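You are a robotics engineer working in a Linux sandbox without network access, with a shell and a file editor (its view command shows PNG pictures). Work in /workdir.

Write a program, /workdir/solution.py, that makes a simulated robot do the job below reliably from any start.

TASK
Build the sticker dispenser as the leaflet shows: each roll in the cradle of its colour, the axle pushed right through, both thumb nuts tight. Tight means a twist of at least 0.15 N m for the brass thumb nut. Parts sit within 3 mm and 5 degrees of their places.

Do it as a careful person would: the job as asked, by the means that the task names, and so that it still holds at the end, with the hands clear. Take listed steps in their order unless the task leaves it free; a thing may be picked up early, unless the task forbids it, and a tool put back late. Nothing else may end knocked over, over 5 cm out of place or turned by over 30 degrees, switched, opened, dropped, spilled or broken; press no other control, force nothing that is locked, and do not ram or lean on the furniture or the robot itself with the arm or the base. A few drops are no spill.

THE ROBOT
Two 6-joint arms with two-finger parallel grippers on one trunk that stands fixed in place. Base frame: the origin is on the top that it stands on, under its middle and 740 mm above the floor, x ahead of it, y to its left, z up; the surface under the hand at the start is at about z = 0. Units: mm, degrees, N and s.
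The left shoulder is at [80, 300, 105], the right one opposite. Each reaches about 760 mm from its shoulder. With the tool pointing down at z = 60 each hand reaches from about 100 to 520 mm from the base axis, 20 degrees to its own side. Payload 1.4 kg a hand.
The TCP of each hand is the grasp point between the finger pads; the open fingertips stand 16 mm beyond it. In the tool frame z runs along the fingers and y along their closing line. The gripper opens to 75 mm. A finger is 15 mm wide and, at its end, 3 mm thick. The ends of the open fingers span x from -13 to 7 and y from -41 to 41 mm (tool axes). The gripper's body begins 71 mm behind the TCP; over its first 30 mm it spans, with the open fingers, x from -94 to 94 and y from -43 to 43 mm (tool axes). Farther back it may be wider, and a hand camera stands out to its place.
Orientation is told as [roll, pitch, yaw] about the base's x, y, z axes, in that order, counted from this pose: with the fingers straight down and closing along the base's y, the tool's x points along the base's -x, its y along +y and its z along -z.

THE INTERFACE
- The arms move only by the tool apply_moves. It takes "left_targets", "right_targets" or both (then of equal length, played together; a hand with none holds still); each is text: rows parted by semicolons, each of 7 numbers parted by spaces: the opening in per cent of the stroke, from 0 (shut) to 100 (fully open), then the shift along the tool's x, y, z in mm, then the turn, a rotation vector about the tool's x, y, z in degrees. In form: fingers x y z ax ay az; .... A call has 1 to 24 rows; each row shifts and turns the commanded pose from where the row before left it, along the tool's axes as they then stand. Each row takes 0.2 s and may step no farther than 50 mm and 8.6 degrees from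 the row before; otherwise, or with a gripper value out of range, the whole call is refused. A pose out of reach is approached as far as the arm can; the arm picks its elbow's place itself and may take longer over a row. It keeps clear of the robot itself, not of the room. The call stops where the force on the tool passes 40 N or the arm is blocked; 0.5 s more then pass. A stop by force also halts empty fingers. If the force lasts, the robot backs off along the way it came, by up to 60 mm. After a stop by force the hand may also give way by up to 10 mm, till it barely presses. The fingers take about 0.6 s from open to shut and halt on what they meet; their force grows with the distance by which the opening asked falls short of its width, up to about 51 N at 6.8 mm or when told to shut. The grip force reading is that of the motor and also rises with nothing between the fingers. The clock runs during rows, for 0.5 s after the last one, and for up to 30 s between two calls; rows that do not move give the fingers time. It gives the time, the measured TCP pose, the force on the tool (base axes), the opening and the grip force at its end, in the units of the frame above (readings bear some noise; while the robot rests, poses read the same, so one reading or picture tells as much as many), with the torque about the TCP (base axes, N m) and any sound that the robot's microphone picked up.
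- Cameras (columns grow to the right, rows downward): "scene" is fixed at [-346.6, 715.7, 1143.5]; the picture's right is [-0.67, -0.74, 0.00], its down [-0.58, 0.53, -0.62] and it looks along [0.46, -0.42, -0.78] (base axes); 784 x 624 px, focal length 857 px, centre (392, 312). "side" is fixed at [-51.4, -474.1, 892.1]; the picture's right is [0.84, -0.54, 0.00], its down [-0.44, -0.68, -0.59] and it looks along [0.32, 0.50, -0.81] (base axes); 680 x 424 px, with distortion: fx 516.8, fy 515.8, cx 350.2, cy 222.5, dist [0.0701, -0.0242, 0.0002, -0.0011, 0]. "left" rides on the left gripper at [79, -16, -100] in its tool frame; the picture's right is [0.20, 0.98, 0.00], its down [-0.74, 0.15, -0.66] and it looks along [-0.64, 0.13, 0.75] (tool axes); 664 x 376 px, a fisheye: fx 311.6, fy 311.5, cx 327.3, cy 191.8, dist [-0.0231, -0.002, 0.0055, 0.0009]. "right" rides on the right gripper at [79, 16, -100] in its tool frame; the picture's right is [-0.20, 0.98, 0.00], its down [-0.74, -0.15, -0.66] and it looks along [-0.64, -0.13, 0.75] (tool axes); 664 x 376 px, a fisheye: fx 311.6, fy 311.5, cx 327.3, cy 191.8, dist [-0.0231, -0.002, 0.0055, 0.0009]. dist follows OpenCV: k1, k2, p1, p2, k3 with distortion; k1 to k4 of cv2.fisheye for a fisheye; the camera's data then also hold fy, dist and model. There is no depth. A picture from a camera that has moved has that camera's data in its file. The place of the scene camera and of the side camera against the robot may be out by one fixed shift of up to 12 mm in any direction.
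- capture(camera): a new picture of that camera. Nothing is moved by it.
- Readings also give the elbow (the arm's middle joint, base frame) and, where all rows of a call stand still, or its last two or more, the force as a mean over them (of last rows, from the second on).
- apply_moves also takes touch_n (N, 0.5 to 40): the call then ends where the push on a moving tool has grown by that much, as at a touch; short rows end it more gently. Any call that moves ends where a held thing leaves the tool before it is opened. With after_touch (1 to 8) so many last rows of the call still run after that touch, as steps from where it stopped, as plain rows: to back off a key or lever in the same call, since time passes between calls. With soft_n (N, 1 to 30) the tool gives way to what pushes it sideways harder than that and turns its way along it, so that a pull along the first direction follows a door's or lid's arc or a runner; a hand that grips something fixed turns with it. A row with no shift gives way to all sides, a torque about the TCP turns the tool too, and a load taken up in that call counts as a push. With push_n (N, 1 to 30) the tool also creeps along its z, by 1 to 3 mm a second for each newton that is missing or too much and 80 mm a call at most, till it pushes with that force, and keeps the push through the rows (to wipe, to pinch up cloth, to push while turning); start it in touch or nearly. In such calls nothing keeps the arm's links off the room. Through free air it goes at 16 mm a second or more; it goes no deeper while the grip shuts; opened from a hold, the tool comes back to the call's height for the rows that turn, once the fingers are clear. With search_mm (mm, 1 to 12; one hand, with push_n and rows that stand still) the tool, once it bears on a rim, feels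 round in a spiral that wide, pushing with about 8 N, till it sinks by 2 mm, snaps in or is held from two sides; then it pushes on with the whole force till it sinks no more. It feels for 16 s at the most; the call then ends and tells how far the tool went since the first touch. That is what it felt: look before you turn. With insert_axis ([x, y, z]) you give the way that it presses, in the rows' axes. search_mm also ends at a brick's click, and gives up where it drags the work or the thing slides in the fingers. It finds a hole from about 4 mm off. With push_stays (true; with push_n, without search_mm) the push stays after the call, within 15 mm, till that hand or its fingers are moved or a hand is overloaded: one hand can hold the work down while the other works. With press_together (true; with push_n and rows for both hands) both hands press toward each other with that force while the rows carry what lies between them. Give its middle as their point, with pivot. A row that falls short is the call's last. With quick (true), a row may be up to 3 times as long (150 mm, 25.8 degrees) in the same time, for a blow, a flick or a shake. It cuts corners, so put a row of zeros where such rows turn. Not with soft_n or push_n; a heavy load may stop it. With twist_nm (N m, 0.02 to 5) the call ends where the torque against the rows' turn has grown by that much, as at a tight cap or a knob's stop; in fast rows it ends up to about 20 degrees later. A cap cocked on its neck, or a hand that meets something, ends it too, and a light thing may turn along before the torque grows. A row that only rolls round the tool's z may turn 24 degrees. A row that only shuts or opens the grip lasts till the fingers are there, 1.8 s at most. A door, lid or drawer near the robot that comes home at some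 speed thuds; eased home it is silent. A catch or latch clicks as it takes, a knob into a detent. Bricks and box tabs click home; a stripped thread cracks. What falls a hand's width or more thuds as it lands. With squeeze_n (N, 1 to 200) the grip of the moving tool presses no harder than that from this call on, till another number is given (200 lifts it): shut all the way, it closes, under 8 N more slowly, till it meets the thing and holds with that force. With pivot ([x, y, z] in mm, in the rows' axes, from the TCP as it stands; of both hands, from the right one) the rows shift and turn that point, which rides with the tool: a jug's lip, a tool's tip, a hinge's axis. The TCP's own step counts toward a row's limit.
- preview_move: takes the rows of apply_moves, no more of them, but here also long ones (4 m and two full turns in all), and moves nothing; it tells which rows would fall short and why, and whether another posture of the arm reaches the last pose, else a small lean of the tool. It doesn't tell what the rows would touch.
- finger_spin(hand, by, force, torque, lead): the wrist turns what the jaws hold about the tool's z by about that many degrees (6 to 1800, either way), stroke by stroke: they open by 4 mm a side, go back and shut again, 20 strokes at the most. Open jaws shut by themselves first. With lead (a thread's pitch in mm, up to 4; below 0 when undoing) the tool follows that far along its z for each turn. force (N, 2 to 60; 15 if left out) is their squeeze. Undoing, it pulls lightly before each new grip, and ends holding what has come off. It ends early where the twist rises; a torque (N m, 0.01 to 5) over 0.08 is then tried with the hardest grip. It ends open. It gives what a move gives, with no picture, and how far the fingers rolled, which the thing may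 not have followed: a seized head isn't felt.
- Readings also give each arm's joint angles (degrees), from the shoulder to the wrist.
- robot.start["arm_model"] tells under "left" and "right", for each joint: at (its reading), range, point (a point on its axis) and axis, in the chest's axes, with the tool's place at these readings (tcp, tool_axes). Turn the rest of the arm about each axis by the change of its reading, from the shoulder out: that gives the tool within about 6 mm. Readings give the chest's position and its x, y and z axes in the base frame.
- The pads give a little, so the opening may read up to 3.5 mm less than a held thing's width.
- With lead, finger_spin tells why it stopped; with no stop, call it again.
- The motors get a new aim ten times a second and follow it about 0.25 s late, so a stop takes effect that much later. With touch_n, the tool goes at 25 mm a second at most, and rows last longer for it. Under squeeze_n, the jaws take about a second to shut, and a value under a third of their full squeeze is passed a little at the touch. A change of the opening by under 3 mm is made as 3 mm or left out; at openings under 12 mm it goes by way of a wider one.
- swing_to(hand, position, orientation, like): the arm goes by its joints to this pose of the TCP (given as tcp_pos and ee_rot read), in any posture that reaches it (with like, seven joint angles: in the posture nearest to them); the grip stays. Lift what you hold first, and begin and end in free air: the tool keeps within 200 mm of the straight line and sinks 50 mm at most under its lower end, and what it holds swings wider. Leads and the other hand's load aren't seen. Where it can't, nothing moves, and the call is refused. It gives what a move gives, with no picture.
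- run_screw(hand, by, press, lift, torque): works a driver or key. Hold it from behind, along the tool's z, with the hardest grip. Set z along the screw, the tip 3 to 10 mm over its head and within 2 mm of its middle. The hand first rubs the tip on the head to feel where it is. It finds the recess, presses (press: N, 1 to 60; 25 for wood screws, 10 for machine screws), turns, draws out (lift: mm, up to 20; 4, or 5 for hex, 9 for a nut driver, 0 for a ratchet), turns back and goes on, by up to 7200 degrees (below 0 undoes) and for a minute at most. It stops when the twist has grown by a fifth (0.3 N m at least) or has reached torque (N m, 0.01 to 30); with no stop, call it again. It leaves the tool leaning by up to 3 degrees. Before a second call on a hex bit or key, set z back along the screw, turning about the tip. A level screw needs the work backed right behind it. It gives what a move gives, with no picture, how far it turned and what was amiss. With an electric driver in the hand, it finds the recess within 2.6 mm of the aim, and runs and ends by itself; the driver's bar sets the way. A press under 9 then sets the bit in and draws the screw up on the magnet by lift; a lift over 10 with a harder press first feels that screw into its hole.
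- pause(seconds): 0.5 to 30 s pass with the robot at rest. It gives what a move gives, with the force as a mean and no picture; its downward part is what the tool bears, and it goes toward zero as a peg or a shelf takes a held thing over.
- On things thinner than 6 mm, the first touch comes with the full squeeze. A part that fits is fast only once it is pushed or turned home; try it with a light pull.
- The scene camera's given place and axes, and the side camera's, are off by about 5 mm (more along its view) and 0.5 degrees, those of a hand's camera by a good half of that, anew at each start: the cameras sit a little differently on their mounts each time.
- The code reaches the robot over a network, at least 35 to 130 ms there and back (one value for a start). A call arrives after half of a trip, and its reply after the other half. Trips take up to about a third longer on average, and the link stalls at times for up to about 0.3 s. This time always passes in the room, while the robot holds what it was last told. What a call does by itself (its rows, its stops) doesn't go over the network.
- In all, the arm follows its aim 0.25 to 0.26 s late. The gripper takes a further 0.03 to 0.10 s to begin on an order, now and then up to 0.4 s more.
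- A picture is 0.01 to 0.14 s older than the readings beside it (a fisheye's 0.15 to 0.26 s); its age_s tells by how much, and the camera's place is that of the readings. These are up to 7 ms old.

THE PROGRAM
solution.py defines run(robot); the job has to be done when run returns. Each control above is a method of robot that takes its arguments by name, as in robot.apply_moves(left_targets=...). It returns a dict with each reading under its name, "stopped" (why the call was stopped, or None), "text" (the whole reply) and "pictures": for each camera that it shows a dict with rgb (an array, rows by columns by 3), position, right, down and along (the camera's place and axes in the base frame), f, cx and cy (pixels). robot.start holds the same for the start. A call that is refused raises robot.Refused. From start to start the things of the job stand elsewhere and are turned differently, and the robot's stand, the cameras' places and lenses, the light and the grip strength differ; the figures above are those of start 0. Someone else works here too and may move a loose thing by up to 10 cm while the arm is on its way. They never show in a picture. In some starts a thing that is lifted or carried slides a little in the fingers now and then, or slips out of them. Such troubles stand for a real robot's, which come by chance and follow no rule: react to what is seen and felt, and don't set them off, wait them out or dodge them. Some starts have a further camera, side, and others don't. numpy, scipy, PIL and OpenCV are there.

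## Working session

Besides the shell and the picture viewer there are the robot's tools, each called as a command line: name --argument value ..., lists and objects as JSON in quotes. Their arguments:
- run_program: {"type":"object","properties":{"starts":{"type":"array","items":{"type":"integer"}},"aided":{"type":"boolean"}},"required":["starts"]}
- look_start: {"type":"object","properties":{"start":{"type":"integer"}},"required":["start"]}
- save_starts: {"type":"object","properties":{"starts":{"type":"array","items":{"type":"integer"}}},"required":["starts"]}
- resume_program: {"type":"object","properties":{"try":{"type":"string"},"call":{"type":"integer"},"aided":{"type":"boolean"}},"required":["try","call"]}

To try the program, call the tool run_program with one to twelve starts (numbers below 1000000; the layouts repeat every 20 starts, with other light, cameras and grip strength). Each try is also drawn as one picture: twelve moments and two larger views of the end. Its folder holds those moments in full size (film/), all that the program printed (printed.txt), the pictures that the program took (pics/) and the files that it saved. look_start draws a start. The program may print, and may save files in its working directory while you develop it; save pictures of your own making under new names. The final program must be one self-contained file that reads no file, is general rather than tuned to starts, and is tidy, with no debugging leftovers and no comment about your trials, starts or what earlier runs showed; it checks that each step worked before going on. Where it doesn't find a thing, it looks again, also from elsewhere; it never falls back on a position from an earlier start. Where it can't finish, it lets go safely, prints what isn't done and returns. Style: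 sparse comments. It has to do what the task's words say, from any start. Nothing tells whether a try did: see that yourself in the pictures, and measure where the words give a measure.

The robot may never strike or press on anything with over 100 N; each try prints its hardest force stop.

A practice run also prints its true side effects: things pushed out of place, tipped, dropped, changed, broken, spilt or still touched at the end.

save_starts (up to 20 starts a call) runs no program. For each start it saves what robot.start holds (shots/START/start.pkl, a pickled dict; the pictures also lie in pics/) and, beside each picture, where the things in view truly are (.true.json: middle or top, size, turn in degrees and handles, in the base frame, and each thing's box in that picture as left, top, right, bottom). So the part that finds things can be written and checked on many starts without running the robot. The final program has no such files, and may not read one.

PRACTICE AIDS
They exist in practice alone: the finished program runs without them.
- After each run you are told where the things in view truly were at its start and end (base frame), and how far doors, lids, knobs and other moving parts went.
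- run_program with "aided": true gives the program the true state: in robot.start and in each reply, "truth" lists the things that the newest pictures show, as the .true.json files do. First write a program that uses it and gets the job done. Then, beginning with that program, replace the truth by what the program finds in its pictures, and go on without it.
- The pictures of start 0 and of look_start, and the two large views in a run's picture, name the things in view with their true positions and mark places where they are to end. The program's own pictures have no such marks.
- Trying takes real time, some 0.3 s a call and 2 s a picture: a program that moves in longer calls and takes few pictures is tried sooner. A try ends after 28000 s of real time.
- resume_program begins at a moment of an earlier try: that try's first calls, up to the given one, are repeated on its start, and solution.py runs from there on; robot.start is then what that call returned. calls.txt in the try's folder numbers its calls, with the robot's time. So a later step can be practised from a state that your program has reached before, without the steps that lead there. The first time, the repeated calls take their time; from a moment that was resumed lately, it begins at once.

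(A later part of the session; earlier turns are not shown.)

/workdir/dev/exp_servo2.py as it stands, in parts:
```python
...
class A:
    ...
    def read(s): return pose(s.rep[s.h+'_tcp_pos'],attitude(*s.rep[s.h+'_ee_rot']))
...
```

```bash
cd /workdir; cat > dev/axhold.py <<'EOF'
import re,glob,sys
for f in sorted(glob.glob('/workdir/runs/*/printed.txt')):
    run=f.split('/')[-2]
    if int(run[:3])<int(sys.argv[1]): continue
    t=open(f).read()
    if 'PLAN axle' not in t: continue
    t=t[t.index('PLAN axle'):]
    side=t.split()[2]
    h=re.findall(r'held axle (\S+) v(\d) (\S+) at \[(.*?)\] hold \[(.*?)\] chg \[(.*?)\]',t)[:5]
    print(run,side,*[f"v{v}:{float(c.split()[2]):+.1f}/{float(ho.split()[1]):+.1f}" for s,v,su,at,ho,c in h], h[0][4] if h else '')
EOF
python dev/axhold.py 22
```

```text
022_start57 right v1:+0.9/+0.3 v2:-2.1/+0.2 v2:+0.5/+0.1 v2:+0.2/-0.1 v1:+0.1/-0.3 114.3   0.3  20.2
022_start58 right v1:+0.9/+0.5 v2:-0.9/+0.5 v2:-0.4/+0.4 v2:+0.0/+0.4 v1:+0.0/+0.4 111.7   0.5   0.2
022_start59 right v1:+2.6/-0.3 v2:-2.7/+0.8 v2:+0.0/+0.6 v2:-0.1/+0.7 v1:-0.2/+0.6 -96.   -0.3  69.1
022_start60 right v1:+0.6/+0.1 v2:-0.4/+0.5 v2:+0.2/+0.2 v2:-0.1/+0.3 v1:+0.0/+0.3 -99.4   0.1  66.2
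026_start61 right v1:+0.9/-0.0 v2:-0.7/+0.5 v2:+0.0/+0.4 v2:+0.0/+0.4 v2:+0.0/+0.4 -99.4  -0.   66.6
026_start63 right v1:+0.2/-0.8 v2:-1.0/-0.2 v2:+0.1/-0.2 v2:-0.2/+0.0 v2:+0.1/-0.0 -99.2  -0.8  65.4
026_start64 left v1:+0.5/-1.0 v2:-0.9/-0.7 v2:-0.2/-0.7 v2:-0.1/-0.7 v1:+0.0/-0.7 108.   -1.  -36.4
026_start65 left v1:+1.6/-0.5 v2:+0.1/-0.7 v2:-2.4/-0.5 v2:+0.2/-0.4 v2:-0.0/-0.5 106.   -0.5 -38.4
026_start67 right v1:+1.0/+0.3 v2:+0.2/+0.4 v2:+0.0/+0.4 v2:+0.0/+0.4 v2:+0.0/+0.4 115.1   0.3  20.4
026_start69 right v1:+1.0/+0.3 v2:-2.3/-0.2 v2:+0.1/-0.6 v2:+0.1/-0.6 v1:+0.1/-0.6 115.6   0.3  20.6
026_start70 right v1:+0.9/+0.1 v2:+0.4/+0.4 v2:+0.0/+0.4 v2:-2.1/+3.0 v2:+0.0/+3.0 109.9   0.1  40.5
026_start71 right v1:+1.3/-0.1 v2:-1.9/+0.1 v2:-0.1/+0.2 v2:+0.1/+0.3 v1:-0.1/+0.1 109.4  -0.1  40.7
026_start73 left v1:+1.5/-0.2 v2:-2.2/-0.1 v2:+0.1/-0.0 v2:-0.0/-0.1 v1:+0.4/-0.5 105.5  -0.2 -39.5
026_start74 right v1:+0.4/+0.6 v2:-0.7/+0.6 v2:-0.0/+0.6 v2:-0.1/+0.7 v1:-0.3/+0.3 108.8   0.6  41.9
026_start75 right v1:+0.4/+0.6 v2:-0.8/+1.6 v2:-0.1/+1.8 v2:-0.0/+1.7 v1:+0.0/+1.7 -105.5    0.6   73.6
026_start80 right v1:+0.3/-0.0 v2:-0.3/+0.2 v2:+0.0/+0.2 v2:+0.0/+0.2 v1:+0.3/+0.1 -100.8   -0.    65.5
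029_start100 right v1:+6.0/-0.3 v2:+0.7/-0.7 v2:-0.2/-0.5 v2:-0.1/-0.4 v1:+0.1/-0.4 -94.7  -0.3  75.2
029_start66 right v1:-0.6/+1.3 v2:-4.5/+0.8 v2:+0.0/+0.6 v2:-0.2/+0.6 v1:-0.3/+0.4 111.4   1.3  24.3
029_start68 left v1:+1.1/-0.5 v1:+0.7/-0.7 v1:+0.3/-0.9 v1:+0.3/-1.0 v1:-0.0/-1.1 111.9  -0.5 -19.7
029_start72 left v1:+1.3/-0.7 v2:-0.2/-0.8 v2:-0.1/-0.8 v2:+0.1/-0.9 v2:+0.0/-0.9 111.   -0.7 -21.1
029_start76 right v1:+0.7/+0.3 v2:-1.0/-0.4 v2:-0.3/-0.6 v2:-0.1/-0.6 v2:-0.0/-0.6 112.3   0.3   0.9
029_start77 right v1:+1.3/+0.1 v2:-2.0/+0.1 v2:+0.1/-0.2 v2:-0.1/-0.3 v1:+0.4/-0.5 114.6   0.1  20.8
029_start78 right v1:+0.9/+0.5 v2:-0.6/+0.4 v2:-0.1/+0.3 v2:-0.5/+0.0 v2:-0.3/+0.1 111.8   0.5   0.5
029_start79 right v1:+1.0/+0.2 v2:-0.4/+0.3 v2:-0.1/+0.3 v2:-0.5/+0.5 v2:-0.1/+0.8 -99.3   0.2  67.2
029_start83 right v1:+2.6/-0.1 v2:-2.5/+0.0 v2:-0.1/+0.6 v2:-0.0/+0.8 v1:+0.3/+0.8 -101.4   -0.1   77.3
029_start84 left v1:+1.2/-1.1 v2:+0.0/-1.1 v2:+0.0/-1.1 v2:+0.0/-1.1 v2:+0.0/-1.1 106.9  -1.1 -39.4
029_start85 left v1:+1.1/-0.5 v2:-2.8/+0.1 v2:+0.0/+0.0 v2:-0.0/+0.1 v1:+0.0/+0.1 105.5  -0.5 -38.7
029_start95 right v1:-0.1/-0.3 v2:-0.6/-0.4 v2:-0.1/-0.1 v2:+0.1/-0.1 v1:+0.3/-0.1 -101.    -0.3   65.3
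```

```bash
cd /workdir; awk '/PLAN axle/{f=1} f' runs/029_start68/printed.txt | head -16 | cut -c1-220; echo;  awk '/PLAN axle/{f=1} f' runs/029_start72/printed.txt | head -22 | cut -c1-200; echo; awk '/PLAN axle/{f=1} f' runs/029_start84/printed.txt | grep -E "held|watch|pic" | head -30 | cut -c1-150
```

```text
PLAN axle left cost 1.9 final w 19.6 z [ 0.   -0.17 -0.98] [ 0.49 -0.17 -0.85] 0.5s
  [470] travel left [-33.  43.  56.  73.  -5. -58.] err [ 1.3 -0.5  1.  -0.1 -0.6  0.2]
[470] pic 80 left kit 0.83/258 [ 0.38  1.84 -0.5   0.13  0.05  0.25] 
  refit axle ok 0.79 n89 [130.3   0.2  27.4] off 133.5 mm 0.6 deg
    line err [-0.5 -0.3  0.3 -0.3 -0.  -0.3] F [1.3, 0.6, 1.6]
    line err [ 0.1 -0.   1.2 -0.2 -0.1  0.1] F [1.0, 0.6, 1.2]
    opening 0 -> 19.1 54.4
    line err [-0.9  0.3 -2.5 -0.   0.2 -0. ] F [-4.4, 3.4, -2.1]
  [482] travel left [-71.  54.  41.  61.  27. -27.] err [-2.7 -0.8 -7.8  0.4  0.5 -0.1]
[482] pic 81 left kit 0.95/172 [-1.98 -1.05  0.6  -0.15  0.   -0.19] 
  held axle 0.68/59 v1 sure at [  -6.7 -234.4   11.6    1.2    0.     0.3] hold [111.9  -0.5 -19.7] chg [-1.5 -3.8  1.1]
  watch False
[484] pic 82 left kit 0.89/201 [ 0.02  0.25 -0.33  0.01 -0.    0.02] 
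  held axle 0.70/62 v1 sure at [  -7.7 -234.1   12.5    1.8    0.     0.8] hold [111.8  -0.7 -21.3] chg [-0.2 -1.7  0.7]
    line err [-1.1  0.1 -1.8 -0.2  0.5  0.3] F [1.7, -10.0, 1.3]
    shake [-1.1  0.1 -1.8 -0.2  0.5  0.3] -> [-1.8 -0.4 -2.3 -0.2  0.6  0.1]

PLAN axle left cost 1.8 final w 19.6 z [ 0.   -0.17 -0.98] [ 0.49 -0.17 -0.85] 0.6s
  [513] travel left [-32.  43.  56.  73.  -9. -59.] err [ 0.3  0.   0.8 -0.1 -0.3 -0.1]
[513] pic 85 left kit 0.88/265 [ 0.56  1.55 -0.19  0.03 -0.01  0.2 ] 
  refit axle ok 0.81 n89 [130.3  -0.1  27.4] off 133.7 mm 0.7 deg
    line err [-2.4 -0.9 -1.  -0.1  0.1 -0.4] F [-0.1, -0.5, 2.1]
    shake [-2.4 -0.9 -1.  -0.1  0.1 -0.4] -> [ 0.5 -0.1  1.4 -0.1 -0.1 -0.1]
    line err [ 0.1 -0.1  0.4 -0.2 -0.1  0. ] F [0.5, 0.6, 2.3]
    opening 0 -> 18.9 56.4
    line err [-0.8  0.2 -5.8  0.2  0.6 -0. ] F [-1.8, 1.0, -3.3]
  [529] travel left [-70.  53.  42.  60.  24. -28.] err [-5.3  1.6 -4.4  0.6  0.8  0.1]
[529] pic 86 left kit 0.99/193 [-1.08 -0.6  -0.07 -0.01 -0.02 -0.17] 
  held axle 0.83/76 v1 sure at [  -9.4 -232.2   15.5    1.6    0.     0.9] hold [111.   -0.7 -21.1] chg [-2.4 -4.4  1.3]
[538] pic 87 right kit 0.74/583 [-0.86  1.72 -0.56  0.05  0.36  0.16] 
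  watch True
[538] pic 88 left kit 0.94/255 [ 0.52  0.09 -0.47 -0.01 -0.02  0.02] 
[538] pic 89 right kit 0.76/849 [ 0.19  0.21 -0.25  0.    0.07 -0.02] 
  held axle 0.46/144 v2 sure at [  -9.  -231.9   14.9    1.4    0.     0.9] hold [111.2  -0.8 -21.1] chg [ 0.2  0.  -0.2]
    line err [-2.8 -0.4 -3.1  0.3  0.6 -0.1] F [1.5, -6.9, 0.8]
    line err [-2.6  0.2 -4.3  0.3  0.6  0. ] F [-0.4, -2.0, -3.1]
    shake [-2.6  0.2 -4.3  0.3  0.6  0. ] -> [-3.1 -0.2 -3.1 -0.   0.6 -0. ]
    shake [-3.1 -0.2 -3.1 -0.   0.6 -0. ] -> [ 0.5 -1.9  0.2 -0.4  0.3  0.1]
    shake [ 0.5 -1.9  0.2 -0.4  0.3  0.1] -> [-1.7  0.8 -1.4  0.1  0.2 -0.1]

[499] pic 82 left kit 0.89/303 [-0.15  2.19 -0.44  0.12  0.13  0.27] 
[511] pic 83 left kit 0.99/176 [-0.73 -0.43  0.24 -0.01 -0.08 -0.14] 
  held axle 0.74/74 v1 sure at [  -6.6 -229.6   15.1    0.5    0.     1.1] hold [106.9  -1.1 -39.4] chg [-1.4 -3.9  1.2]
[519] pic 84 right kit 0.74/546 [ 0.4  -1.2  -0.31 -0.05  0.05 -0.24] 
  watch True
[519] pic 85 left kit 0.94/190 [ 0.39 -0.16  0.13 -0.03 -0.06 -0.04] 
[519] pic 86 right kit 0.68/768 [ 0.01  0.01 -0.12  0.    0.01 -0.02] 
  held axle 0.43/143 v2 UNSURE at [  -6.2 -229.8   15.2    0.5    0.     1.1] hold [106.9  -1.1 -39.4] chg [0. 0. 0.]
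[532] pic 87 left kit 0.91/222 [ 0.09 -0.11 -0.4   0.03  0.01 -0.08] 
[532] pic 88 right kit 0.68/594 [ 0.13  0.27 -0.11  0.07 -0.03  0.07] 
  held axle 0.40/133 v2 UNSURE at [   1.1 -233.5   -0.7   -0.2    0.    -0.1] hold [106.9  -1.1 -39.4] chg [0. 0. 0.]
[539] pic 89 left kit 0.95/200 [ 1.1   0.26  0.08 -0.06  0.02  0.1 ] 
[539] pic 90 right kit 0.66/564 [ 0.16  0.26 -0.14  0.07 -0.03  0.07] 
  held axle 0.43/143 v2 UNSURE at [   1.5 -231.9   -0.2   -0.     0.     0.2] hold [106.9  -1.1 -39.4] chg [0. 0. 0.]
[550] pic 91 left kit 0.91/173 [-1.05 -0.3  -0.33  0.07  0.01 -0.15] 
[550] pic 92 right kit 0.69/566 [ 0.14  0.27 -0.11  0.09 -0.04  0.09] 
  held axle 0.40/133 v2 UNSURE at [  -1.1 -229.9   -3.1    0.4    0.    -0. ] hold [106.9  -1.1 -39.4] chg [0. 0. 0.]
[562] pic 93 left kit 0.87/156 [ 0.23 -0.17  0.44 -0.07 -0.03 -0.01] 
[562] pic 94 right kit 0.69/567 [ 0.17  0.27 -0.13  0.1  -0.05  0.1 ] 
  held axle 0.43/141 v2 UNSURE at [   0.6 -232.    -2.    -0.3    0.    -0.2] hold [106.9  -1.1 -39.4] chg [0. 0. 0.]
[575] pic 95 left kit 0.94/189 [-1.48 -0.98 -0.24 -0.04  0.07 -0.18] 
[582] pic 96 left kit 0.94/188 [-1.13 -0.72 -0.18  0.04  0.01 -0.18] 
[590] pic 97 left kit 0.95/196 [-1.05 -0.77  0.01 -0.04  0.02 -0.15] 
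[598] pic 98 left kit 0.94/213 [-0.72 -0.61 -0.02 -0.   -0.01 -0.13] 
[606] pic 99 left kit 0.92/182 [-0.95 -0.6  -0.18 -0.01  0.01 -0.11] 
[610] pic 100 left kit 0.94/150 [ 2.72  1.36  0.37 -0.05 -0.06  0.27] 
  held axle 0.76/76 v1 sure at [  -0.6 -232.8   28.1   -0.2    0.     0.6] hold [106.9  -1.5 -40.3] chg [-0.1 -0.8  0. ]
  watch False
[611] pic 101 left kit 0.95/183 [-0.02 -0.05  0.11 -0.03 -0.01 -0.03] 
  held axle 0.79/79 v1 sure at [  -0.9 -232.9   28.4   -0.1    0.     0.8] hold [106.8  -1.6 -40.6] chg [-0.  -0.3  0.1]
```

```bash
cd /workdir; cat src/b_vision.py
```

```text
# ---------------------------------------------------------------- seeing

DARK, VIVID, PLAIN, LIGHT = range(4)
TINTS = {'purple': (277, 16, 0.28), 'yellow': (47, 6, 0.55), 'green': (126, 18, 0.3), 'blue': (219, 10, 0.45),
         'red': (2, 7, 0.55), 'orange': (25, 5.5, 0.62), 'brass': (41, 6, 0.66)}


class Shape:
    """Convex solids and hole rims in one frame, with sample points along their edges."""

    def __init__(self):
        self.solids = []
        self.faces = []
        self.corners = np.zeros((0, 3))
        self.rows = []
        self.painted = np.zeros((0, 6))

    def solid(self, corners, look=None, spacing=2.5, creases=False, hides=True):
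        hull = ConvexHull(corners)
        normals = hull.equations[:, :3]
        if hides:
            planes = hull.equations[np.unique(hull.equations.round(4), axis=0, return_index=True)[1]]
            middle = (corners.min(0) + corners.max(0)) / 2
            self.solids.append((planes, middle, norm(corners - middle).max()))
            self.faces.append(corners[hull.simplices])
        for face, others in enumerate(hull.neighbors if look is not None else ()):
            for k, other in enumerate(others):
                bend = normals[face] @ normals[other]
                if other > face and bend < 0.9995:
                    i, j = np.delete(hull.simplices[face], k)
                    self._edge(corners, i, j, normals[face], normals[other], look, spacing, creases and bend < 0.8)
        self.corners = np.vstack([self.corners, corners])
        return self

    def rim(self, corners, facing, look):
        for i in range(len(corners)):
            inward = 0.02 * unit(corners.mean(0) - corners[i])
            self._edge(corners, i, (i + 1) % len(corners), facing + inward, inward - facing, look, 99, None)
        self.corners = np.vstack([self.corners, corners])
        return self

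    def paint(self, points, normals):
        self.painted = np.vstack([self.painted, np.hstack([points, unit(normals + 0 * points)])])
        return self

    def _edge(self, corners, i, j, n1, n2, look, spacing, crease):
        count = max(1, round(norm(corners[i] - corners[j]) / spacing))
        first = len(self.corners)
        for t in (np.arange(count) + 0.5) / count:
            self.rows.append((first + i, first + j, t, look, 2 if crease is None else crease, *n1, *n2))

    def done(self):
        rows = np.array(self.rows, float).reshape(-1, 11)
        a, b = self.corners[rows[:, 0].astype(int)], self.corners[rows[:, 1].astype(int)]
        self.points, self.tangents = a + rows[:, 2:3] * (b - a), unit(b - a)
        self.look, self.mode = rows[:, 3].astype(int), rows[:, 4].astype(int)
        self.n1, self.n2 = rows[:, 5:8], rows[:, 8:]
        return self

    def beside(self, other, T):
        """The edges of this shape together with those of another at T."""
        both = Shape()
        both.points = np.vstack([self.points, act(T, other.points)])
        both.tangents, both.n1, both.n2 = (np.vstack([getattr(self, k), getattr(other, k) @ T[:3, :3].T]) for k in ('tangents', 'n1', 'n2'))
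        both.look, both.mode = np.r_[self.look, other.look], None if self.mode is None else np.r_[self.mode, other.mode]
        return both

    def skin(self, *spacings):
        """Points spread over the solids' surfaces."""
        found = []
        for faces, spacing in zip(self.faces, itertools.cycle(spacings)):
            points = [faces.reshape(-1, 3)]
            for a, b, c in faces:
                n = int(max(norm(a - b), norm(b - c), norm(c - a)) / spacing * 1.5) + 1
                u, v = np.nonzero(np.add.outer(np.arange(n + 1), np.arange(n + 1)) <= n)
                points.append(a + np.outer(u / n, b - a) + np.outer(v / n, c - a))
            points = np.vstack(points)
            found.append(points[np.unique(np.floor(points / spacing), axis=0, return_index=True)[1]])
        return np.vstack(found)

    def hides(self, eye, points, margin=0.0):
        """Which points cannot be seen from the eye, with every solid grown by the margin."""
        rays = points - eye
        lengths = norm(rays)
        hidden = np.zeros(len(points), bool)
        for planes, middle, radius in self.solids if len(points) else ():
            along = np.clip(rays @ (middle - eye) / lengths ** 2, 0, 1)
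            near = np.flatnonzero(~hidden & (norm(eye + along[:, None] * rays - middle) < radius + 2 * abs(margin)))
            if len(near):
                slope = rays[near] @ planes[:, :3].T + 1e-9
                t = -(planes[:, :3] @ eye + planes[:, 3] - margin) / slope
                enter = np.where(slope < 0, t, 0).max(1)
                hidden[near] = enter < np.minimum(np.where(slope > 0, t, 1).min(1), 1)
        return hidden


class View:
    """A picture with its lens, its camera's pose T and the solids that stand in its way."""

    def __init__(self, picture):
        self.lens = {k: v for k, v in picture.items() if k != 'rgb'}
        axes = np.array([picture['right'], picture['down'], picture['along']], float).T
        self.T = pose(picture['position'], Rotation.from_matrix(axes).as_matrix())
        self.rgb = cv2.GaussianBlur(picture['rgb'].astype(np.float32), (0, 0), 0.7)
        self.focal = np.array([picture['f'], picture.get('fy', picture['f'])])
        self.middle = np.array([picture['cx'], picture['cy']]) - 0.5
        self.fisheye = picture.get('model') == 'fisheye'
        self.blockers = []
        self.balance = np.ones(3)
        self.tints, self.gradients, self.open = {}, {}, {}

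    def slopes(self, blur):
        """The gradients of brightness and of vividness."""
        if blur not in self.gradients:
            soft = cv2.GaussianBlur(self.rgb, (0, 0), blur)
            soft = np.dstack([soft.mean(2), np.ptp(soft, axis=2)])
            self.gradients[blur] = np.dstack([*np.gradient(soft, axis=(1, 0))]).astype(np.float32) * 2.5 * blur
        return self.gradients[blur]

    def tint(self, colour):
        """How much each pixel looks like the colour, from 0 to 1."""
        if colour not in self.tints:
            rgb = (self.rgb * self.balance).astype(np.float32)
            hue, sat, value = cv2.split(cv2.cvtColor(rgb, cv2.COLOR_RGB2HSV))
            if colour == 'steel':
                warmth = (rgb[..., 0] - rgb[..., 2]) / (rgb.mean(2) + 1)
                marks = (0.13 - warmth) / 0.03, (0.3 - sat) / 0.06, (value - 80) / 30
            else:
                middle, spread, least = TINTS[colour]
                marks = 2 - abs((hue - middle + 180) % 360 - 180) / spread, (sat - least) / 0.12, (value - 15) / 15
            self.tints[colour] = np.clip(marks, 0, 1).prod(0).astype(np.float32)
        return self.tints[colour]

    def _bent(self, theta):
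        return theta * np.polyval([*self.lens['dist'][::-1], 1], theta ** 2)

    def pixels(self, points):
        p = act(inv(self.T), points)
        if self.fisheye:
            r = np.hypot(p[..., :1], p[..., 1:2]) + 1e-9
            xy = p[..., :2] / r * self._bent(np.minimum(np.arctan2(r, p[..., 2:]), 1.5))
        else:
            xy = np.clip(p[..., :2] / np.maximum(p[..., 2:], 1), -1.2, 1.2)
            if 'dist' in self.lens:
                r2 = (xy ** 2).sum(-1, keepdims=True)
                xy = xy * (1 + self.lens['dist'][0] * r2 + self.lens['dist'][1] * r2 ** 2)
        return xy * self.focal + self.middle

    def rays(self, pixels):
        xy = (np.asarray(pixels, float) - self.middle) / self.focal
        r = norm(xy)[..., None] + 1e-9
        theta = r if self.fisheye else np.arctan(r)
        for _ in range(4 if self.fisheye else 0):
            theta = theta + r - self._bent(theta)
        return np.concatenate([xy / r * np.sin(theta), np.cos(theta)], -1) @ self.T[:3, :3].T

    def on_level(self, pixels, z):
        rays = self.rays(pixels)
        return self.T[:3, 3] + rays * (z - self.T[2, 3]) / np.minimum(rays[..., 2:], -1e-3)

    def inside(self, pixels, border=3):
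        ok = ((pixels >= border) & (pixels <= np.array(self.rgb.shape[1::-1]) - 1 - border)).all(-1)
        return ok & (norm(pixels - self.middle) < 325 - border) if self.fisheye else ok

    def shows(self, points, skip=None):
        ok = self.inside(self.pixels(points))
        for shape, T, margin in self.blockers:
            if shape is not skip:
                back = inv(T)
                ok[ok] = ~shape.hides(act(back, self.T[:3, 3]), act(back, points[ok]), margin)
        return ok

    def colours(self, pixels, image=None):
        flat = pixels.reshape(-1, 2).astype(np.float32)
        padded = np.vstack([flat, np.zeros((-len(flat) % 512 or 512, 2), np.float32)]).reshape(-1, 512, 2)
        image = self.rgb if image is None else image
        found = cv2.remap(image, padded, None, cv2.INTER_LINEAR, borderMode=cv2.BORDER_REPLICATE)
        return found.reshape(padded.size // 2, -1)[:len(flat)].reshape(pixels.shape[:-1] + image.shape[2:])

    def outline(self, shape, T):
        """Indices of the shape's edge points that should show, and their kind of contrast."""
        if shape.mode is None:
            return np.arange(len(shape.points)), shape.look
        eye = act(inv(T), self.T[:3, 3])
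        sight = unit(eye - shape.points)
        f1, f2 = (sight * shape.n1).sum(1), (sight * shape.n2).sum(1)
        contour = np.where(shape.mode == 2, f1 > 0.2, f1 * f2 < 0)
        index = np.flatnonzero(contour | ((shape.mode == 1) & (f1 > 0.1) & (f2 > 0.1)))
        index = index[self.shows(act(T, shape.points[index]), shape)]
        index = index[~shape.hides(eye, shape.points[index] + 0.3 * sight[index], -0.15)]
        return index, np.where(contour[index], shape.look[index], PLAIN)

    def sketch(self, things):
        """The edges that these shapes show where they stand, as one shape that shows the same edges wherever it is put."""
        found, sketch = [(shape, T, *self.outline(shape, T)) for shape, T in things], Shape()
        sketch.points = np.vstack([act(T, shape.points[index]) for shape, T, index, _ in found])
        sketch.tangents, sketch.n1, sketch.n2 = (np.vstack([getattr(shape, k)[index] @ T[:3, :3].T for shape, T, index, _ in found])
                                                 for k in ('tangents', 'n1', 'n2'))
        sketch.look, sketch.mode = np.concatenate([look for *_, look in found]), None
        return sketch

    def extent(self, sketch):
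        """About how many pixels long the sketch's edges are."""
        return 4 * len(np.unique(self.pixels(sketch.points) // 4, axis=0))

    def edge_frames(self, shape, T, index):
        """Pixels of edge points and the picture's directions that point outward there."""
        points, tangents = act(T, shape.points[index]), shape.tangents[index] @ T[:3, :3].T
        across = unit(np.cross(tangents, points - self.T[:3, 3]))
        across *= np.sign((across * ((shape.n1 + shape.n2)[index] @ T[:3, :3].T)).sum(1) + 1e-9)[:, None]
        uv = self.pixels(points)
        normals = unit(self.pixels(points + 0.2 * tangents) - uv) @ [[0, 1], [-1, 0]]
        return uv, normals * np.sign(((self.pixels(points + 0.2 * across) - uv) * normals).sum(1) + 1e-12)[:, None]

    def contrast(self, uv, normals, look, reach):
        """How much like the expected edge the picture is, at whole pixels across each edge point."""
        across = np.arange(-reach - 1, reach + 2)[None, :, None, None] * normals[:, None, None]
        along = np.array([-1.5, 0, 1.5])[None, None, :, None] * (normals @ [[0, 1], [-1, 0]])[:, None, None]
        rgb = self.colours(uv[:, None, None] + across + along).mean(2)
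        rise = rgb[:, 2:] - rgb[:, :-2]
        vivid = np.ptp(rgb, axis=2)
        kinds = [rise.mean(2), vivid[:, :-2] - vivid[:, 2:], norm(rise) / 1.7, -rise.mean(2)]
        return np.maximum(np.choose(look[:, None], kinds), 0)

    def matches(self, shape, T, index, look, reach):
        """For each edge point the picture's nearest fitting edge: pixel, direction and weight."""
        uv, normals = self.edge_frames(shape, T, index)
        c = self.contrast(uv, normals, look, reach + 1)
        before, here, after = c[:, :-2], c[:, 1:-1], c[:, 2:]
        offsets = np.arange(-reach, reach + 1)
        merit = np.sqrt(here) * ((here >= before) & (here > after)) * np.exp(-(offsets / reach) ** 2)
        k = merit.argmax(1)
        before, here, after, merit = (a[np.arange(len(k)), k] for a in (before, here, after, merit))
        offset = offsets[k] + (after - before) / (2 * np.maximum(2 * here - before - after, 1e-3))
        weight = (merit > 0) * np.clip((here - 3) / 15, 0, 1)
        return uv + np.clip(offset, -reach - 1, reach + 1)[:, None] * normals, normals, weight


class Fit:
    """A pose with its covariance, the count of edge points that the pictures bear out, and their lead over chance."""

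    def __init__(self, T, count, shown, spread):
        self.T, self.count, self.shown, self.spread = T, count, shown, spread
        self.share, self.lead = count / max(shown, 1), count - 0.45 * shown


def align(views, shape, T, sigma, frame=None, reaches=(6, 4, 2, 2), start=None):
    """The pose near T at which the shape's edges lie on those of the views.

    sigma holds the expected errors (mm, degrees) along and about the axes of the frame.
    """
    frame = T if frame is None else frame
    local = inv(frame) @ T
    sigma = np.asarray(sigma, float)
    prior = np.linalg.inv(sigma) if sigma.ndim == 2 else np.diag(sigma ** -2)
    x = np.zeros(6) if start is None else gap(np.eye(4), inv(frame) @ start @ inv(local))
    for reach in reaches:
        now = frame @ nudge(x) @ local
        found = []
        for view in views:
            index, look = view.outline(shape, now)
            found.append((view, shape.points[index], *view.matches(shape, now, index, look, reach)))

        def misses(x):
            now = frame @ nudge(x) @ local
            return np.concatenate([((v.pixels(act(now, p)) - uv) * n).sum(1) for v, p, uv, n, _ in found])

        weight = np.concatenate([f[4] for f in found])
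        miss = misses(x)
        J = np.array([(misses(x + 0.01 * e) - miss) / 0.01 for e in np.eye(6)]).T
        for scale in (0.6, 0.4, 0.3, 0.3):
            w = weight / (1 + (miss / (scale * reach)) ** 2) ** 2 / 2
            H = J.T @ (J * w[:, None]) + prior
            step = -np.linalg.solve(H, J.T @ (w * miss) + prior @ x)
            x, miss = x + step, miss + J @ step
    return Fit(frame @ nudge(x) @ local, (weight * (abs(miss) < 1)).sum(), len(miss), np.linalg.inv(H))


def placed(poses, points):
    return points @ poses[:, :3, :3].transpose(0, 2, 1) + poses[:, None, :3, 3]


def search(views, shape, poses, blur=1.5, most=250):
    """Rates poses that lie near the first one by the edges that the views show under them."""
    total, count = np.zeros(len(poses)), 0
    for view in views:
        index, look = view.outline(shape, poses[0])
        keep = np.linspace(0, len(index) - 1, min(most, len(index))).astype(int)
        index, look = index[keep], look[keep]
        normals = view.edge_frames(shape, poses[0], index)[1]
        for first in range(0, len(poses), 2000):
            uv = view.pixels(placed(poses[first:first + 2000], shape.points[index]))
            g = view.colours(uv, view.slopes(blur))
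            light, vivid = (g[..., :2] * normals[:, :1] + g[..., 2:] * normals[:, 1:]).transpose(2, 0, 1)
            c = np.maximum(np.choose(look[None], [light, -vivid, np.hypot(light, vivid) / 2, -light]), 0)
            total[first:first + 2000] += (c / (c + 20) * view.inside(uv)).sum(1)
        count += len(index)
    return total / (count + 15)


def coloured(views, shape, poses, colour):
    """Rates poses that lie near the first one by how much of the painted surface shows the colour."""
    total, count = np.zeros(len(poses)), 0
    points, normals = shape.painted[:, :3], shape.painted[:, 3:]
    for view in views:
        facing = (unit(act(inv(poses[0]), view.T[:3, 3]) - points) * normals).sum(1)
        keep = np.flatnonzero(facing > 0.2)
        keep = keep[view.shows(act(poses[0], points[keep]), shape)]
        total += view.colours(view.pixels(placed(poses, points[keep])), view.tint(colour)) @ facing[keep]
        count += facing[keep].sum()
    return total / (count + 2)


def around(T, frame, spans, steps):
    """T and a grid of poses about it, along and about the axes of the frame."""
    axes = [np.arange(-(s // d), s // d + 1) * d if s else [0] for s, d in zip(spans, steps)]
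    grid = np.array([(0,) * 6, *itertools.product(*axes)], float)
    return frame @ poses_of(grid[:, :3], turn(grid[:, 3:])) @ inv(frame) @ T
```

```bash
cd /workdir && ls && wc -l src/*.py && cat mk.sh && ls runs | tail -15
```

```text
dev
mk.sh
pics
runs
shots
solution.py
src
start0
v
    89 src/a_geom.py
   320 src/b_vision.py
    68 src/c_kin.py
   120 src/d_models.py
    88 src/e_belief.py
   181 src/f_arm.py
   144 src/g_parts.py
   106 src/h_find.py
   355 src/i_scene.py
    91 src/j_plan.py
   234 src/k_hands.py
   359 src/l_job.py
   160 src/z_dev.py
  2315 total
#!/bin/bash
# mk.sh final | mk.sh [SKIP tuple]
cd /workdir
if [ "$1" = final ]; then cat src/[a-y]_*.py > solution.py; else cat src/[a-z]_*.py > solution.py
  [ -n "$1" ] && sed -i "s/^SKIP = ()/SKIP = $1/" solution.py; fi
python -m pyflakes solution.py 2>/dev/null | head; python -c "import ast;ast.parse(open('solution.py').read())"; wc -l solution.py; date
026_start80
027_start65
028_start65
029_start100
029_start66
029_start68
029_start72
029_start76
029_start77
029_start78
029_start79
029_start83
029_start84
029_start85
029_start95
```

```bash
cd /workdir && cat src/l_job.py
```

```text
# ---------------------------------------------------------------- the job

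PLATE_PLAY, NUT_START, NUT_OPENING = 3.3, 5.3, 37
PROBES = ((0, 0, 0), (-0.7, 0, 0), (0.7, 0, 0), (0, 0, 0.7), (0, 0, -0.7))
TIGHT, FIRM = 0.17, 0.26  # N m beyond the wrist's own friction


class Job(Workshop):
    def __init__(self, robot):
        super().__init__(robot)
        self.plates = [Plate(f'plate {k + 1}', RACK[k], pose((0, y, SLOT_FLOOR + 24))) for k, y in enumerate(SLOTS)]
        self.rolls = [Roll(f'{colour} roll', (40, -300, 40), pose((0, y, AXLE_LEVEL)), colour) for colour, y in reversed(CRADLES.items())]
        self.axle = Axle('axle', AXLE_REST, pose((0, 0.7, AXLE_LEVEL - 0.6)))
        self.bar = Bar('peel bar', BAR_REST, pose((STUDS[0, 0], 0, SHOULDER_TOP + 2.8)))
        self.nuts = [Nut(f'thumb nut {k + 1}', (-110, -300, 18), pose((*stud, SHOULDER_TOP + 11.6))) for k, stud in enumerate(STUDS[::-1])]
        self.parts = [*self.plates, *self.rolls, self.axle, self.bar, *self.nuts]

    def survey(self):
        left, right = self.arms
        stored = [*self.plates, self.axle, self.bar]
        for part in stored:
            self.record(part, pose(part.near))
        self.park(right)
        self.orient(left, True)
        self.inspect(left, box((-80, 100), (176, 410), [62]), 260)
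        self.park(left)
        views = [self.orient(right, False)]
        for x, y in ((70, -220), (70, -370), (-90, -300)):
            view = self.glance(box((x - 80, x, x + 80), (y - 80, y, y + 80), [40]), 260)
            views += [view] if view else []
        for part in self.rolls + self.nuts:
            merit, T = detect(part, views, self.obstacles(), part.near)
            if merit > 1.15 * SURE:
                self.record(part, T, views)
        for part in self.rolls + self.nuts:
            if part.T is None and self.find(part, views):
                self.record(part, part.T, views)

    def stations(self, part):
        """Free places where the part can be set down to be gripped anew."""
        if isinstance(part, Plate):
            places = [plate.goal for plate in self.plates] + [self.board @ pose(place) for place in RACK]
        elif isinstance(part, Roll):
            places = [roll.goal for roll in self.rolls] + [self.board @ pose((x, y, BOARD_TOP + 27.5)) for x, y in CHOCKS]
        elif isinstance(part, Nut):
            places = self.nut_stations(part)
        elif part is self.axle:
            places = [self.board @ pose(AXLE_REST + y * Y) for y in (0, -30, 30)]
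        else:
            places = [self.board @ pose(BAR_REST)]
            places += [places[0] @ pose(7.2 * Z, turn(Y * tilt)) for tilt in (-55, 55)] if part.T is not None and abs(part.T[2, 2]) < 0.8 else []
        others = [other for other in self.parts if other is not part and other.T is not None]
        taken = Obstacles([(other.shape, other.T) for other in others])
        return [T for T in places if taken.clearance(act(T, part.skin)) > 2.5]

    @staticmethod
    def nut_stations(nut):
        """A nut is righted in stages: from its head on to its side, and from there to a tilt at which it falls flat."""
        spots = [(x, y) for x, ys in ((-112, (-160, -80, 0, 80)), (40, (-180, -340)), (-55, (-255, -345))) for y in ys]
        tilt = 999 if nut.T is None else angle(nut.T[:3, 2], Z)
        tilts = [to for to, least in ((35, 37), (48, 37), (90, 120), (105, 120), (180, 181)) if tilt > least]
        ways = [(spot, np.eye(3)) for spot in spots]
        ways += [(spot, turn(Z * yaw) @ turn(X * to)) for spot in spots[4:] for to in tilts for yaw in range(0, 360, 90)]
        return [pose((*spot, BOARD_TOP - (nut.skin @ R[2]).min()), R) for spot, R in ways]

    def set_down(self, arm, goal):
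        part = arm.part
        if isinstance(part, Plate):
            self.seat(arm, goal, (15, 15), (1.6, 0.8, 2.5), (0, 0, -24), along=Y)
        elif isinstance(part, Roll):
            self.seat(arm, goal, (46, 8), (2.0, 1.3, 3.0), along=X, seated=(3, 1.7, 5))
        elif part is self.axle:
            self.seat(arm, goal, (14, 12), (2.0, 4.0, 3.0), [(0, -60, 0), (0, 80, 0)], True, X, (3, 9, 4))
        else:
            self.seat(arm, goal, (12, 8), (2.0, 2.0, 3.0), along=X)
        self.release(arm)
        if abs(goal[2, 2]) < 0.95 and isinstance(part, (Nut, Bar)):
            part.T = None

    # ------------------------------------------------------------ the axle

    def drawn_back(self, home, y):
        """The axle on its line with its tip at y."""
        return shifted(home, Y * (y - act(home, self.axle.tip)[1]))

    def thread_axle(self, arm, home):
        entry = self.drawn_back(home, SLOTS[0] - 9)
        self.travel(arm, arm.aim(up(entry, 15) @ inv(arm.hold)))
        for _ in range(3):
            shaft = act(self.see_held(arm), np.outer(range(-100, 121, 20), Y))
            watching = self.watch(arm, shaft * (1, 1, 0) + (AXLE_LEVEL + 3) * Z, X, [entry])
            self.see_held(arm, watching)
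            self.bring(arm, entry, (1.0, 2.5, 1.0), [self.axle.tip, self.axle.mark], watching)
            self.park(self.other(arm))
            if self.push_axle(arm, home):
                return self.release(arm)
            self.withdraw(arm)
        raise Trouble('the axle does not go through the plates')

    def push_axle(self, arm, home):
        """Pushes the axle through in steps too short to tip it in the fingers; where it stubs, tries a little to each side.

        The axle drags the plates over in their slots, and goes back with them when they are righted, so it is pushed that much farther.
        """
        y, stubs = act(arm.T @ arm.hold, self.axle.tip)[1], []
        for step in itertools.count(1):
            y += 5.5
            tries = sum(abs(y - stub) < 17 for stub in stubs)
            if tries >= len(PROBES):
                return False
            if y > SLOTS[-1] + 16:
                break
            there = self.drawn_back(home, y) @ pose(self.axle.mark, turn(PROBES[tries])) @ pose(-self.axle.mark) @ inv(arm.hold)
            arm.line(there, 4, rest=1)
            if step % 4 == 0:
                self.look(arm)
            lag = there[1, 3] - arm.T[1, 3]
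            if lag > 4.5:
                stubs.append(y - lag)
                y = stubs[-1] - 17
                arm.line(self.drawn_back(home, y) @ inv(arm.hold), 4)
        for _ in range(3):
            if (self.see_held(arm) - home)[1, 3] < PLATE_PLAY - 1:
                arm.line(shifted(home, PLATE_PLAY * Y) @ inv(arm.hold), 3, rest=1)
        return True

    def push_home(self, arm, home):
        """Pushes once more. Each time a little more of the tolerance is used, as righting the plates undoes some of it."""
        if not self.push_axle(arm, home):
            raise Trouble('the axle does not go through the plates')
        self.axle.slack = min(2.5, self.axle.slack + 0.3)
        self.release(arm)

    # ------------------------------------------------------------ the bar and the nuts

    def lay_bar(self, arm, goal):
        self.seat(arm, goal, (18, 18), (0.7, 0.7, 2.5), [(0, -114, 0), (0, 114, 0)], True, X)
        self.release(arm)

    def start_nut(self, arm, goal):
        self.seat(arm, up(goal, NUT_START), (7, 7), (0.6, 0.6, 2), (0, 0, -6), along=X, seated=(1.6, 1.6, 1.25))
        arm.part.strokes = 0
        self.release(arm)

    def stroke(self, nut):
        """The arm and the tool poses for the longest clockwise turn of the nut, with the nut at the origin."""
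        tools = poses_of((0, 0, 14), [attitude(0, 0, -yaw) for yaw in np.arange(0, 550, 7.5)]) @ pose(1.5 * X)
        obstacles, ways = self.obstacles(without=nut), []
        for arm in self.arms:
            qs, spares = self.belief.readings(arm.side, pose(nut.goal[:3, 3]) @ tools)
            free = np.array([s > 4 and self.clearance(arm, q, obstacles, NUT_OPENING) > 2.5 for q, s in zip(qs, spares)])
            for first, count in itertools.product(range(48), (7, 13, 19, 25)):
                span = slice(first, first + count)
                if free[span].all():
                    ways.append((25 / count + stretch(qs[span]).mean() + facing(tools[first], nut.goal) / 4, arm, tools[span]))
        if not ways:
            raise Trouble(f'no hand can turn the {nut.name}')
        return min(ways, key=lambda way: way[0])[1:]

    def see_nut(self, arm, nut):
        """Measures how high the nut stands on its stud."""
        view = self.look(arm)
        fits = [align([view], nut.shape, up(nut.goal, z), (0.4, 0.4, 2, 0.2, 0.2, 0.2), None, (4, 3, 2, 2)) for z in (nut.height(), 0)]
        fit = max(fits, key=lambda fit: rating(nut, [view], fit))
        if rating(nut, [view], fit) > LIKELY:
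            self.record(nut, fit.T)
        elif not self.refit(nut, [view]) or not nut.started():
            nut.T = None
            raise Trouble(f'the {nut.name} is not on its stud')
        if nut.height() < (NUT_START - nut.strokes) / 2:
            self.record(nut, nut.T @ OVER)
            raise Trouble(f'the {nut.name} slid down its stud, so it has to be turned over')

    @staticmethod
    def strain(arm, poses, idle):
        """Turns the gripped nut step by step until it resists firmly or the pads slip; gives the highest twist."""
        most = 0
        for before, T in zip(poses, poses[1:]):
            for share in (0.5, 1) if most > 0.1 else (1,):
                arm.follow([arm.aim(moved(before, share * gap(before, T)))], rest=1)
                twist = arm.reply[arm.side + '_wrist_torque'][2] - idle
                most = max(most, twist)
                if most > FIRM or most > TIGHT and twist < most - 0.1 or arm.miss(T, (4, 4, 6), (0, 0, 0)) > 12:
                    return most
        return most

    def tighten(self, nut):
        """Runs the nut down stroke by stroke, then strains it until two grips in a row have found it tight."""
        arm, tools = self.stroke(nut)
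        self.park(self.other(arm))
        arm.opening, idle, twists, resists = NUT_OPENING, [0.14], [0, 0, 0], False
        self.travel(arm, arm.aim(up(pose(nut.T[:3, 3]) @ tools[0], 35)))
        for _ in range(10 + 400 // len(tools)):
            self.see_nut(arm, nut)
            poses = pose((*nut.goal[:2, 3], nut.T[2, 3])) @ tools
            arm.sync()
            arm.settle(poses[0], (1.3, 1.3, 1.2), tries=1)
            arm.set_opening(0, squeeze_n=200)
            if not 17 < arm.width < 24:
                raise Trouble(f'the fingers did not close on the {nut.name}')
            nut.strokes += 1
            if resists:
                twists.append(self.strain(arm, poses, np.median(idle)))
                resists = twists[-1] > 0.12
            else:
                resists = arm.drive([arm.aim(T) for T in poses[1:]], twist_nm=0.15)
                twist = arm.reply[arm.side + '_wrist_torque'][2]
                resists, idle = resists or twist > 0.33, idle + [twist] * int(not resists)
            arm.set_opening(NUT_OPENING)
            nut.tight = min(twists[-2:]) > FIRM or min(twists[-3:]) > TIGHT
            if nut.tight:
                break
            reached = np.argmin([norm(gap(T, arm.T)[3:]) for T in poses])
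            arm.sync()
            arm.follow([arm.aim(T) for T in poses[reached::-1]], rest=1)
        arm.line(up(arm.T, 40))
        self.see_nut(arm, nut)
        if not nut.home():
            nut.tight = False
            raise Trouble(f'the {nut.name} is not tight on the bar')

    # ------------------------------------------------------------ the order of things

    def advance(self, part):
        """Takes the part one move nearer to its place."""
        put, ending, lift = self.set_down, {}, 25
        if part.pinches and (part.in_row(part.T) or self.axle.in_row(self.axle.last)):
            return self.pinch(part)
        elif isinstance(part, Roll):
            ending = {'passing': lambda tools: [up(tools, 30), up(tools, 58)]}
        elif isinstance(part, Nut) and part.started():
            return self.tighten(part)
        elif isinstance(part, Nut):
            put, ending = self.start_nut, {'extra': lambda tools: facing(tools, part.goal) + 30 * (1 + tools[..., 2, 2])}
        elif part is self.bar:
            put = self.lay_bar
        elif part is self.axle and part.in_row(part.T):
            put, lift, ending = self.push_home, 0, {'passing': lambda tools: []}
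        elif part is self.axle:
            put, ending = self.thread_axle, {'passing': lambda tools: [shifted(tools, (0, y, z)) for y, z in ((-80, 0), (-160, 0), (-238, 0), (-232, 20))]}
        move = plan(self, part, part.goal, self.stations(part) if lift else [], **ending)
        try:
            self.pick(part, move, lift)
            (put if move.final else self.set_down)(move.arm, move.end if lift else part.nearest_twin(move.end, move.start))
        except Trouble:
            move.arm.shunned += [move.arm.aim(T @ move.grip.T) for T in (move.start, move.end)]
            raise

    def withdraw(self, arm):
        """Takes the held part straight out of whatever it is in."""
        arm.sync()
        now = arm.T @ arm.hold
        if arm.part is self.axle and self.axle.in_row(now):
            arm.line(self.drawn_back(self.axle.nearest_twin(self.axle.goal, now), SLOTS[0] - 16) @ inv(arm.hold), 5, rest=1)
        elif act(now, arm.part.skin)[:, 2].min() < CRUISE:
            arm.line(up(arm.T, CRUISE - act(now, arm.part.skin)[:, 2].min()))

    def put_aside(self, arm):
        self.withdraw(arm)
        self.see_held(arm)
        options = [self.leaving(arm, T) for T in self.stations(arm.part)]
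        options = [(cost + norm(gap(T, arm.T)[:3]) / 300 + 3 * (arm.part.off(T, arm.part.goal)[0] < 1), T) for cost, T in options if T is not None]
        if not options:
            raise Trouble(f'there is no place to put the {arm.part.name} aside')
        self.set_down(arm, min(options, key=lambda option: option[0])[1])

    def let_go(self, arm):
        """Lowers a part that cannot be put aside until it nearly touches something, and opens the hand."""
        obstacles, drop = self.obstacles(arm), 0
        while drop < 300 and self.clearance(arm, arm.aim(up(arm.T, -drop - 2)), obstacles, arm.grip.loose, True) > 1:
            drop += 2
        arm.line(up(arm.T, -drop), rest=1)
        self.release(arm)

    def recover(self):
        """Frees both hands, an empty one first, and parks them."""
        for arm in sorted(self.arms, key=lambda arm: bool(arm.part and arm.holding())):
            for free in (self.put_aside, self.put_aside, self.let_go, self.release):
                if arm.part and arm.holding():
                    with contextlib.suppress(Trouble):
                        self.park(self.other(arm))
                    with contextlib.suppress(Trouble):
                        free(arm)
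            if arm.part:
                arm.part.near, arm.part = (arm.T @ arm.hold)[:3, 3], None
            if arm.T[2, 3] < 110:
                with contextlib.suppress(Trouble):
                    arm.sync()
                    arm.set_opening(arm.width + 14 if arm.opening == 0 else arm.opening)
                    arm.line(back(arm.T, 45))
        for arm in self.arms:
            with contextlib.suppress(Trouble):
                self.park(arm)

    def install(self, part):
        failures, failed = 0, False
        for arm in self.arms:
            arm.shunned = []
        for _ in range(18):
            try:
                if failed:
                    self.recover()
                failed = False
                if part.T is None and not self.find(part):
                    break
                if part.home():
                    return
                self.advance(part)
            except Trouble as trouble:
                print(f'Trying again: {trouble}.')
                failures, failed = failures + 1, True
            if failures > 6:
                break
        raise Trouble(f'the {part.name} could not be put in its place')

    def review(self, parts):
        """Looks the row over from above. Plates and rolls that are on the axle cannot have left it."""
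        views = [self.glance(box((-36, 0, 36), (y - 60, y, y + 60), [72]), 190, along=Z) for y in (-55, 55)]
        views = [view for view in views if view and view.located]
        for part in parts if views else ():
            locked = part.pinches and self.axle.in_row(self.axle.last)
            if not (self.gauge(part, views) or locked or part.T is None or self.refit(part, views)):
                part.T = None

    def put_right(self, parts):
        """Corrects one plate or the axle at a time, since they move together, and the rolls last."""
        for _ in range(20):
            self.review(parts)
            wrong = [part for part in parts if not part.home()]
            if not wrong:
                return
            for part in wrong if isinstance(wrong[0], Roll) else wrong[:1]:
                self.install(part)

    def work(self):
        self.survey()
        row = [*self.plates, self.axle, *self.rolls]
        for stage, checked in ((self.plates, self.plates), (self.rolls, self.plates + self.rolls), ([self.axle], row), ([self.bar, *self.nuts], row)):
            for part in stage:
                self.install(part)
            self.put_right(checked)


def facing(tools, goal):
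    """The cost of a hand camera that looks away from the middle of the base."""
    return 1 - tools[..., :2, 0] @ unit(goal[:2, 3])


def run(robot):
    job = Job(robot)
    try:
        job.work()
    except Exception as trouble:
        print(f'Stopped: {trouble}.')
    job.recover()
    left = [part.name for part in job.parts if not part.home()]
    print('Not done: ' + ', '.join(left) + '.' if left else 'The dispenser is built.')
```

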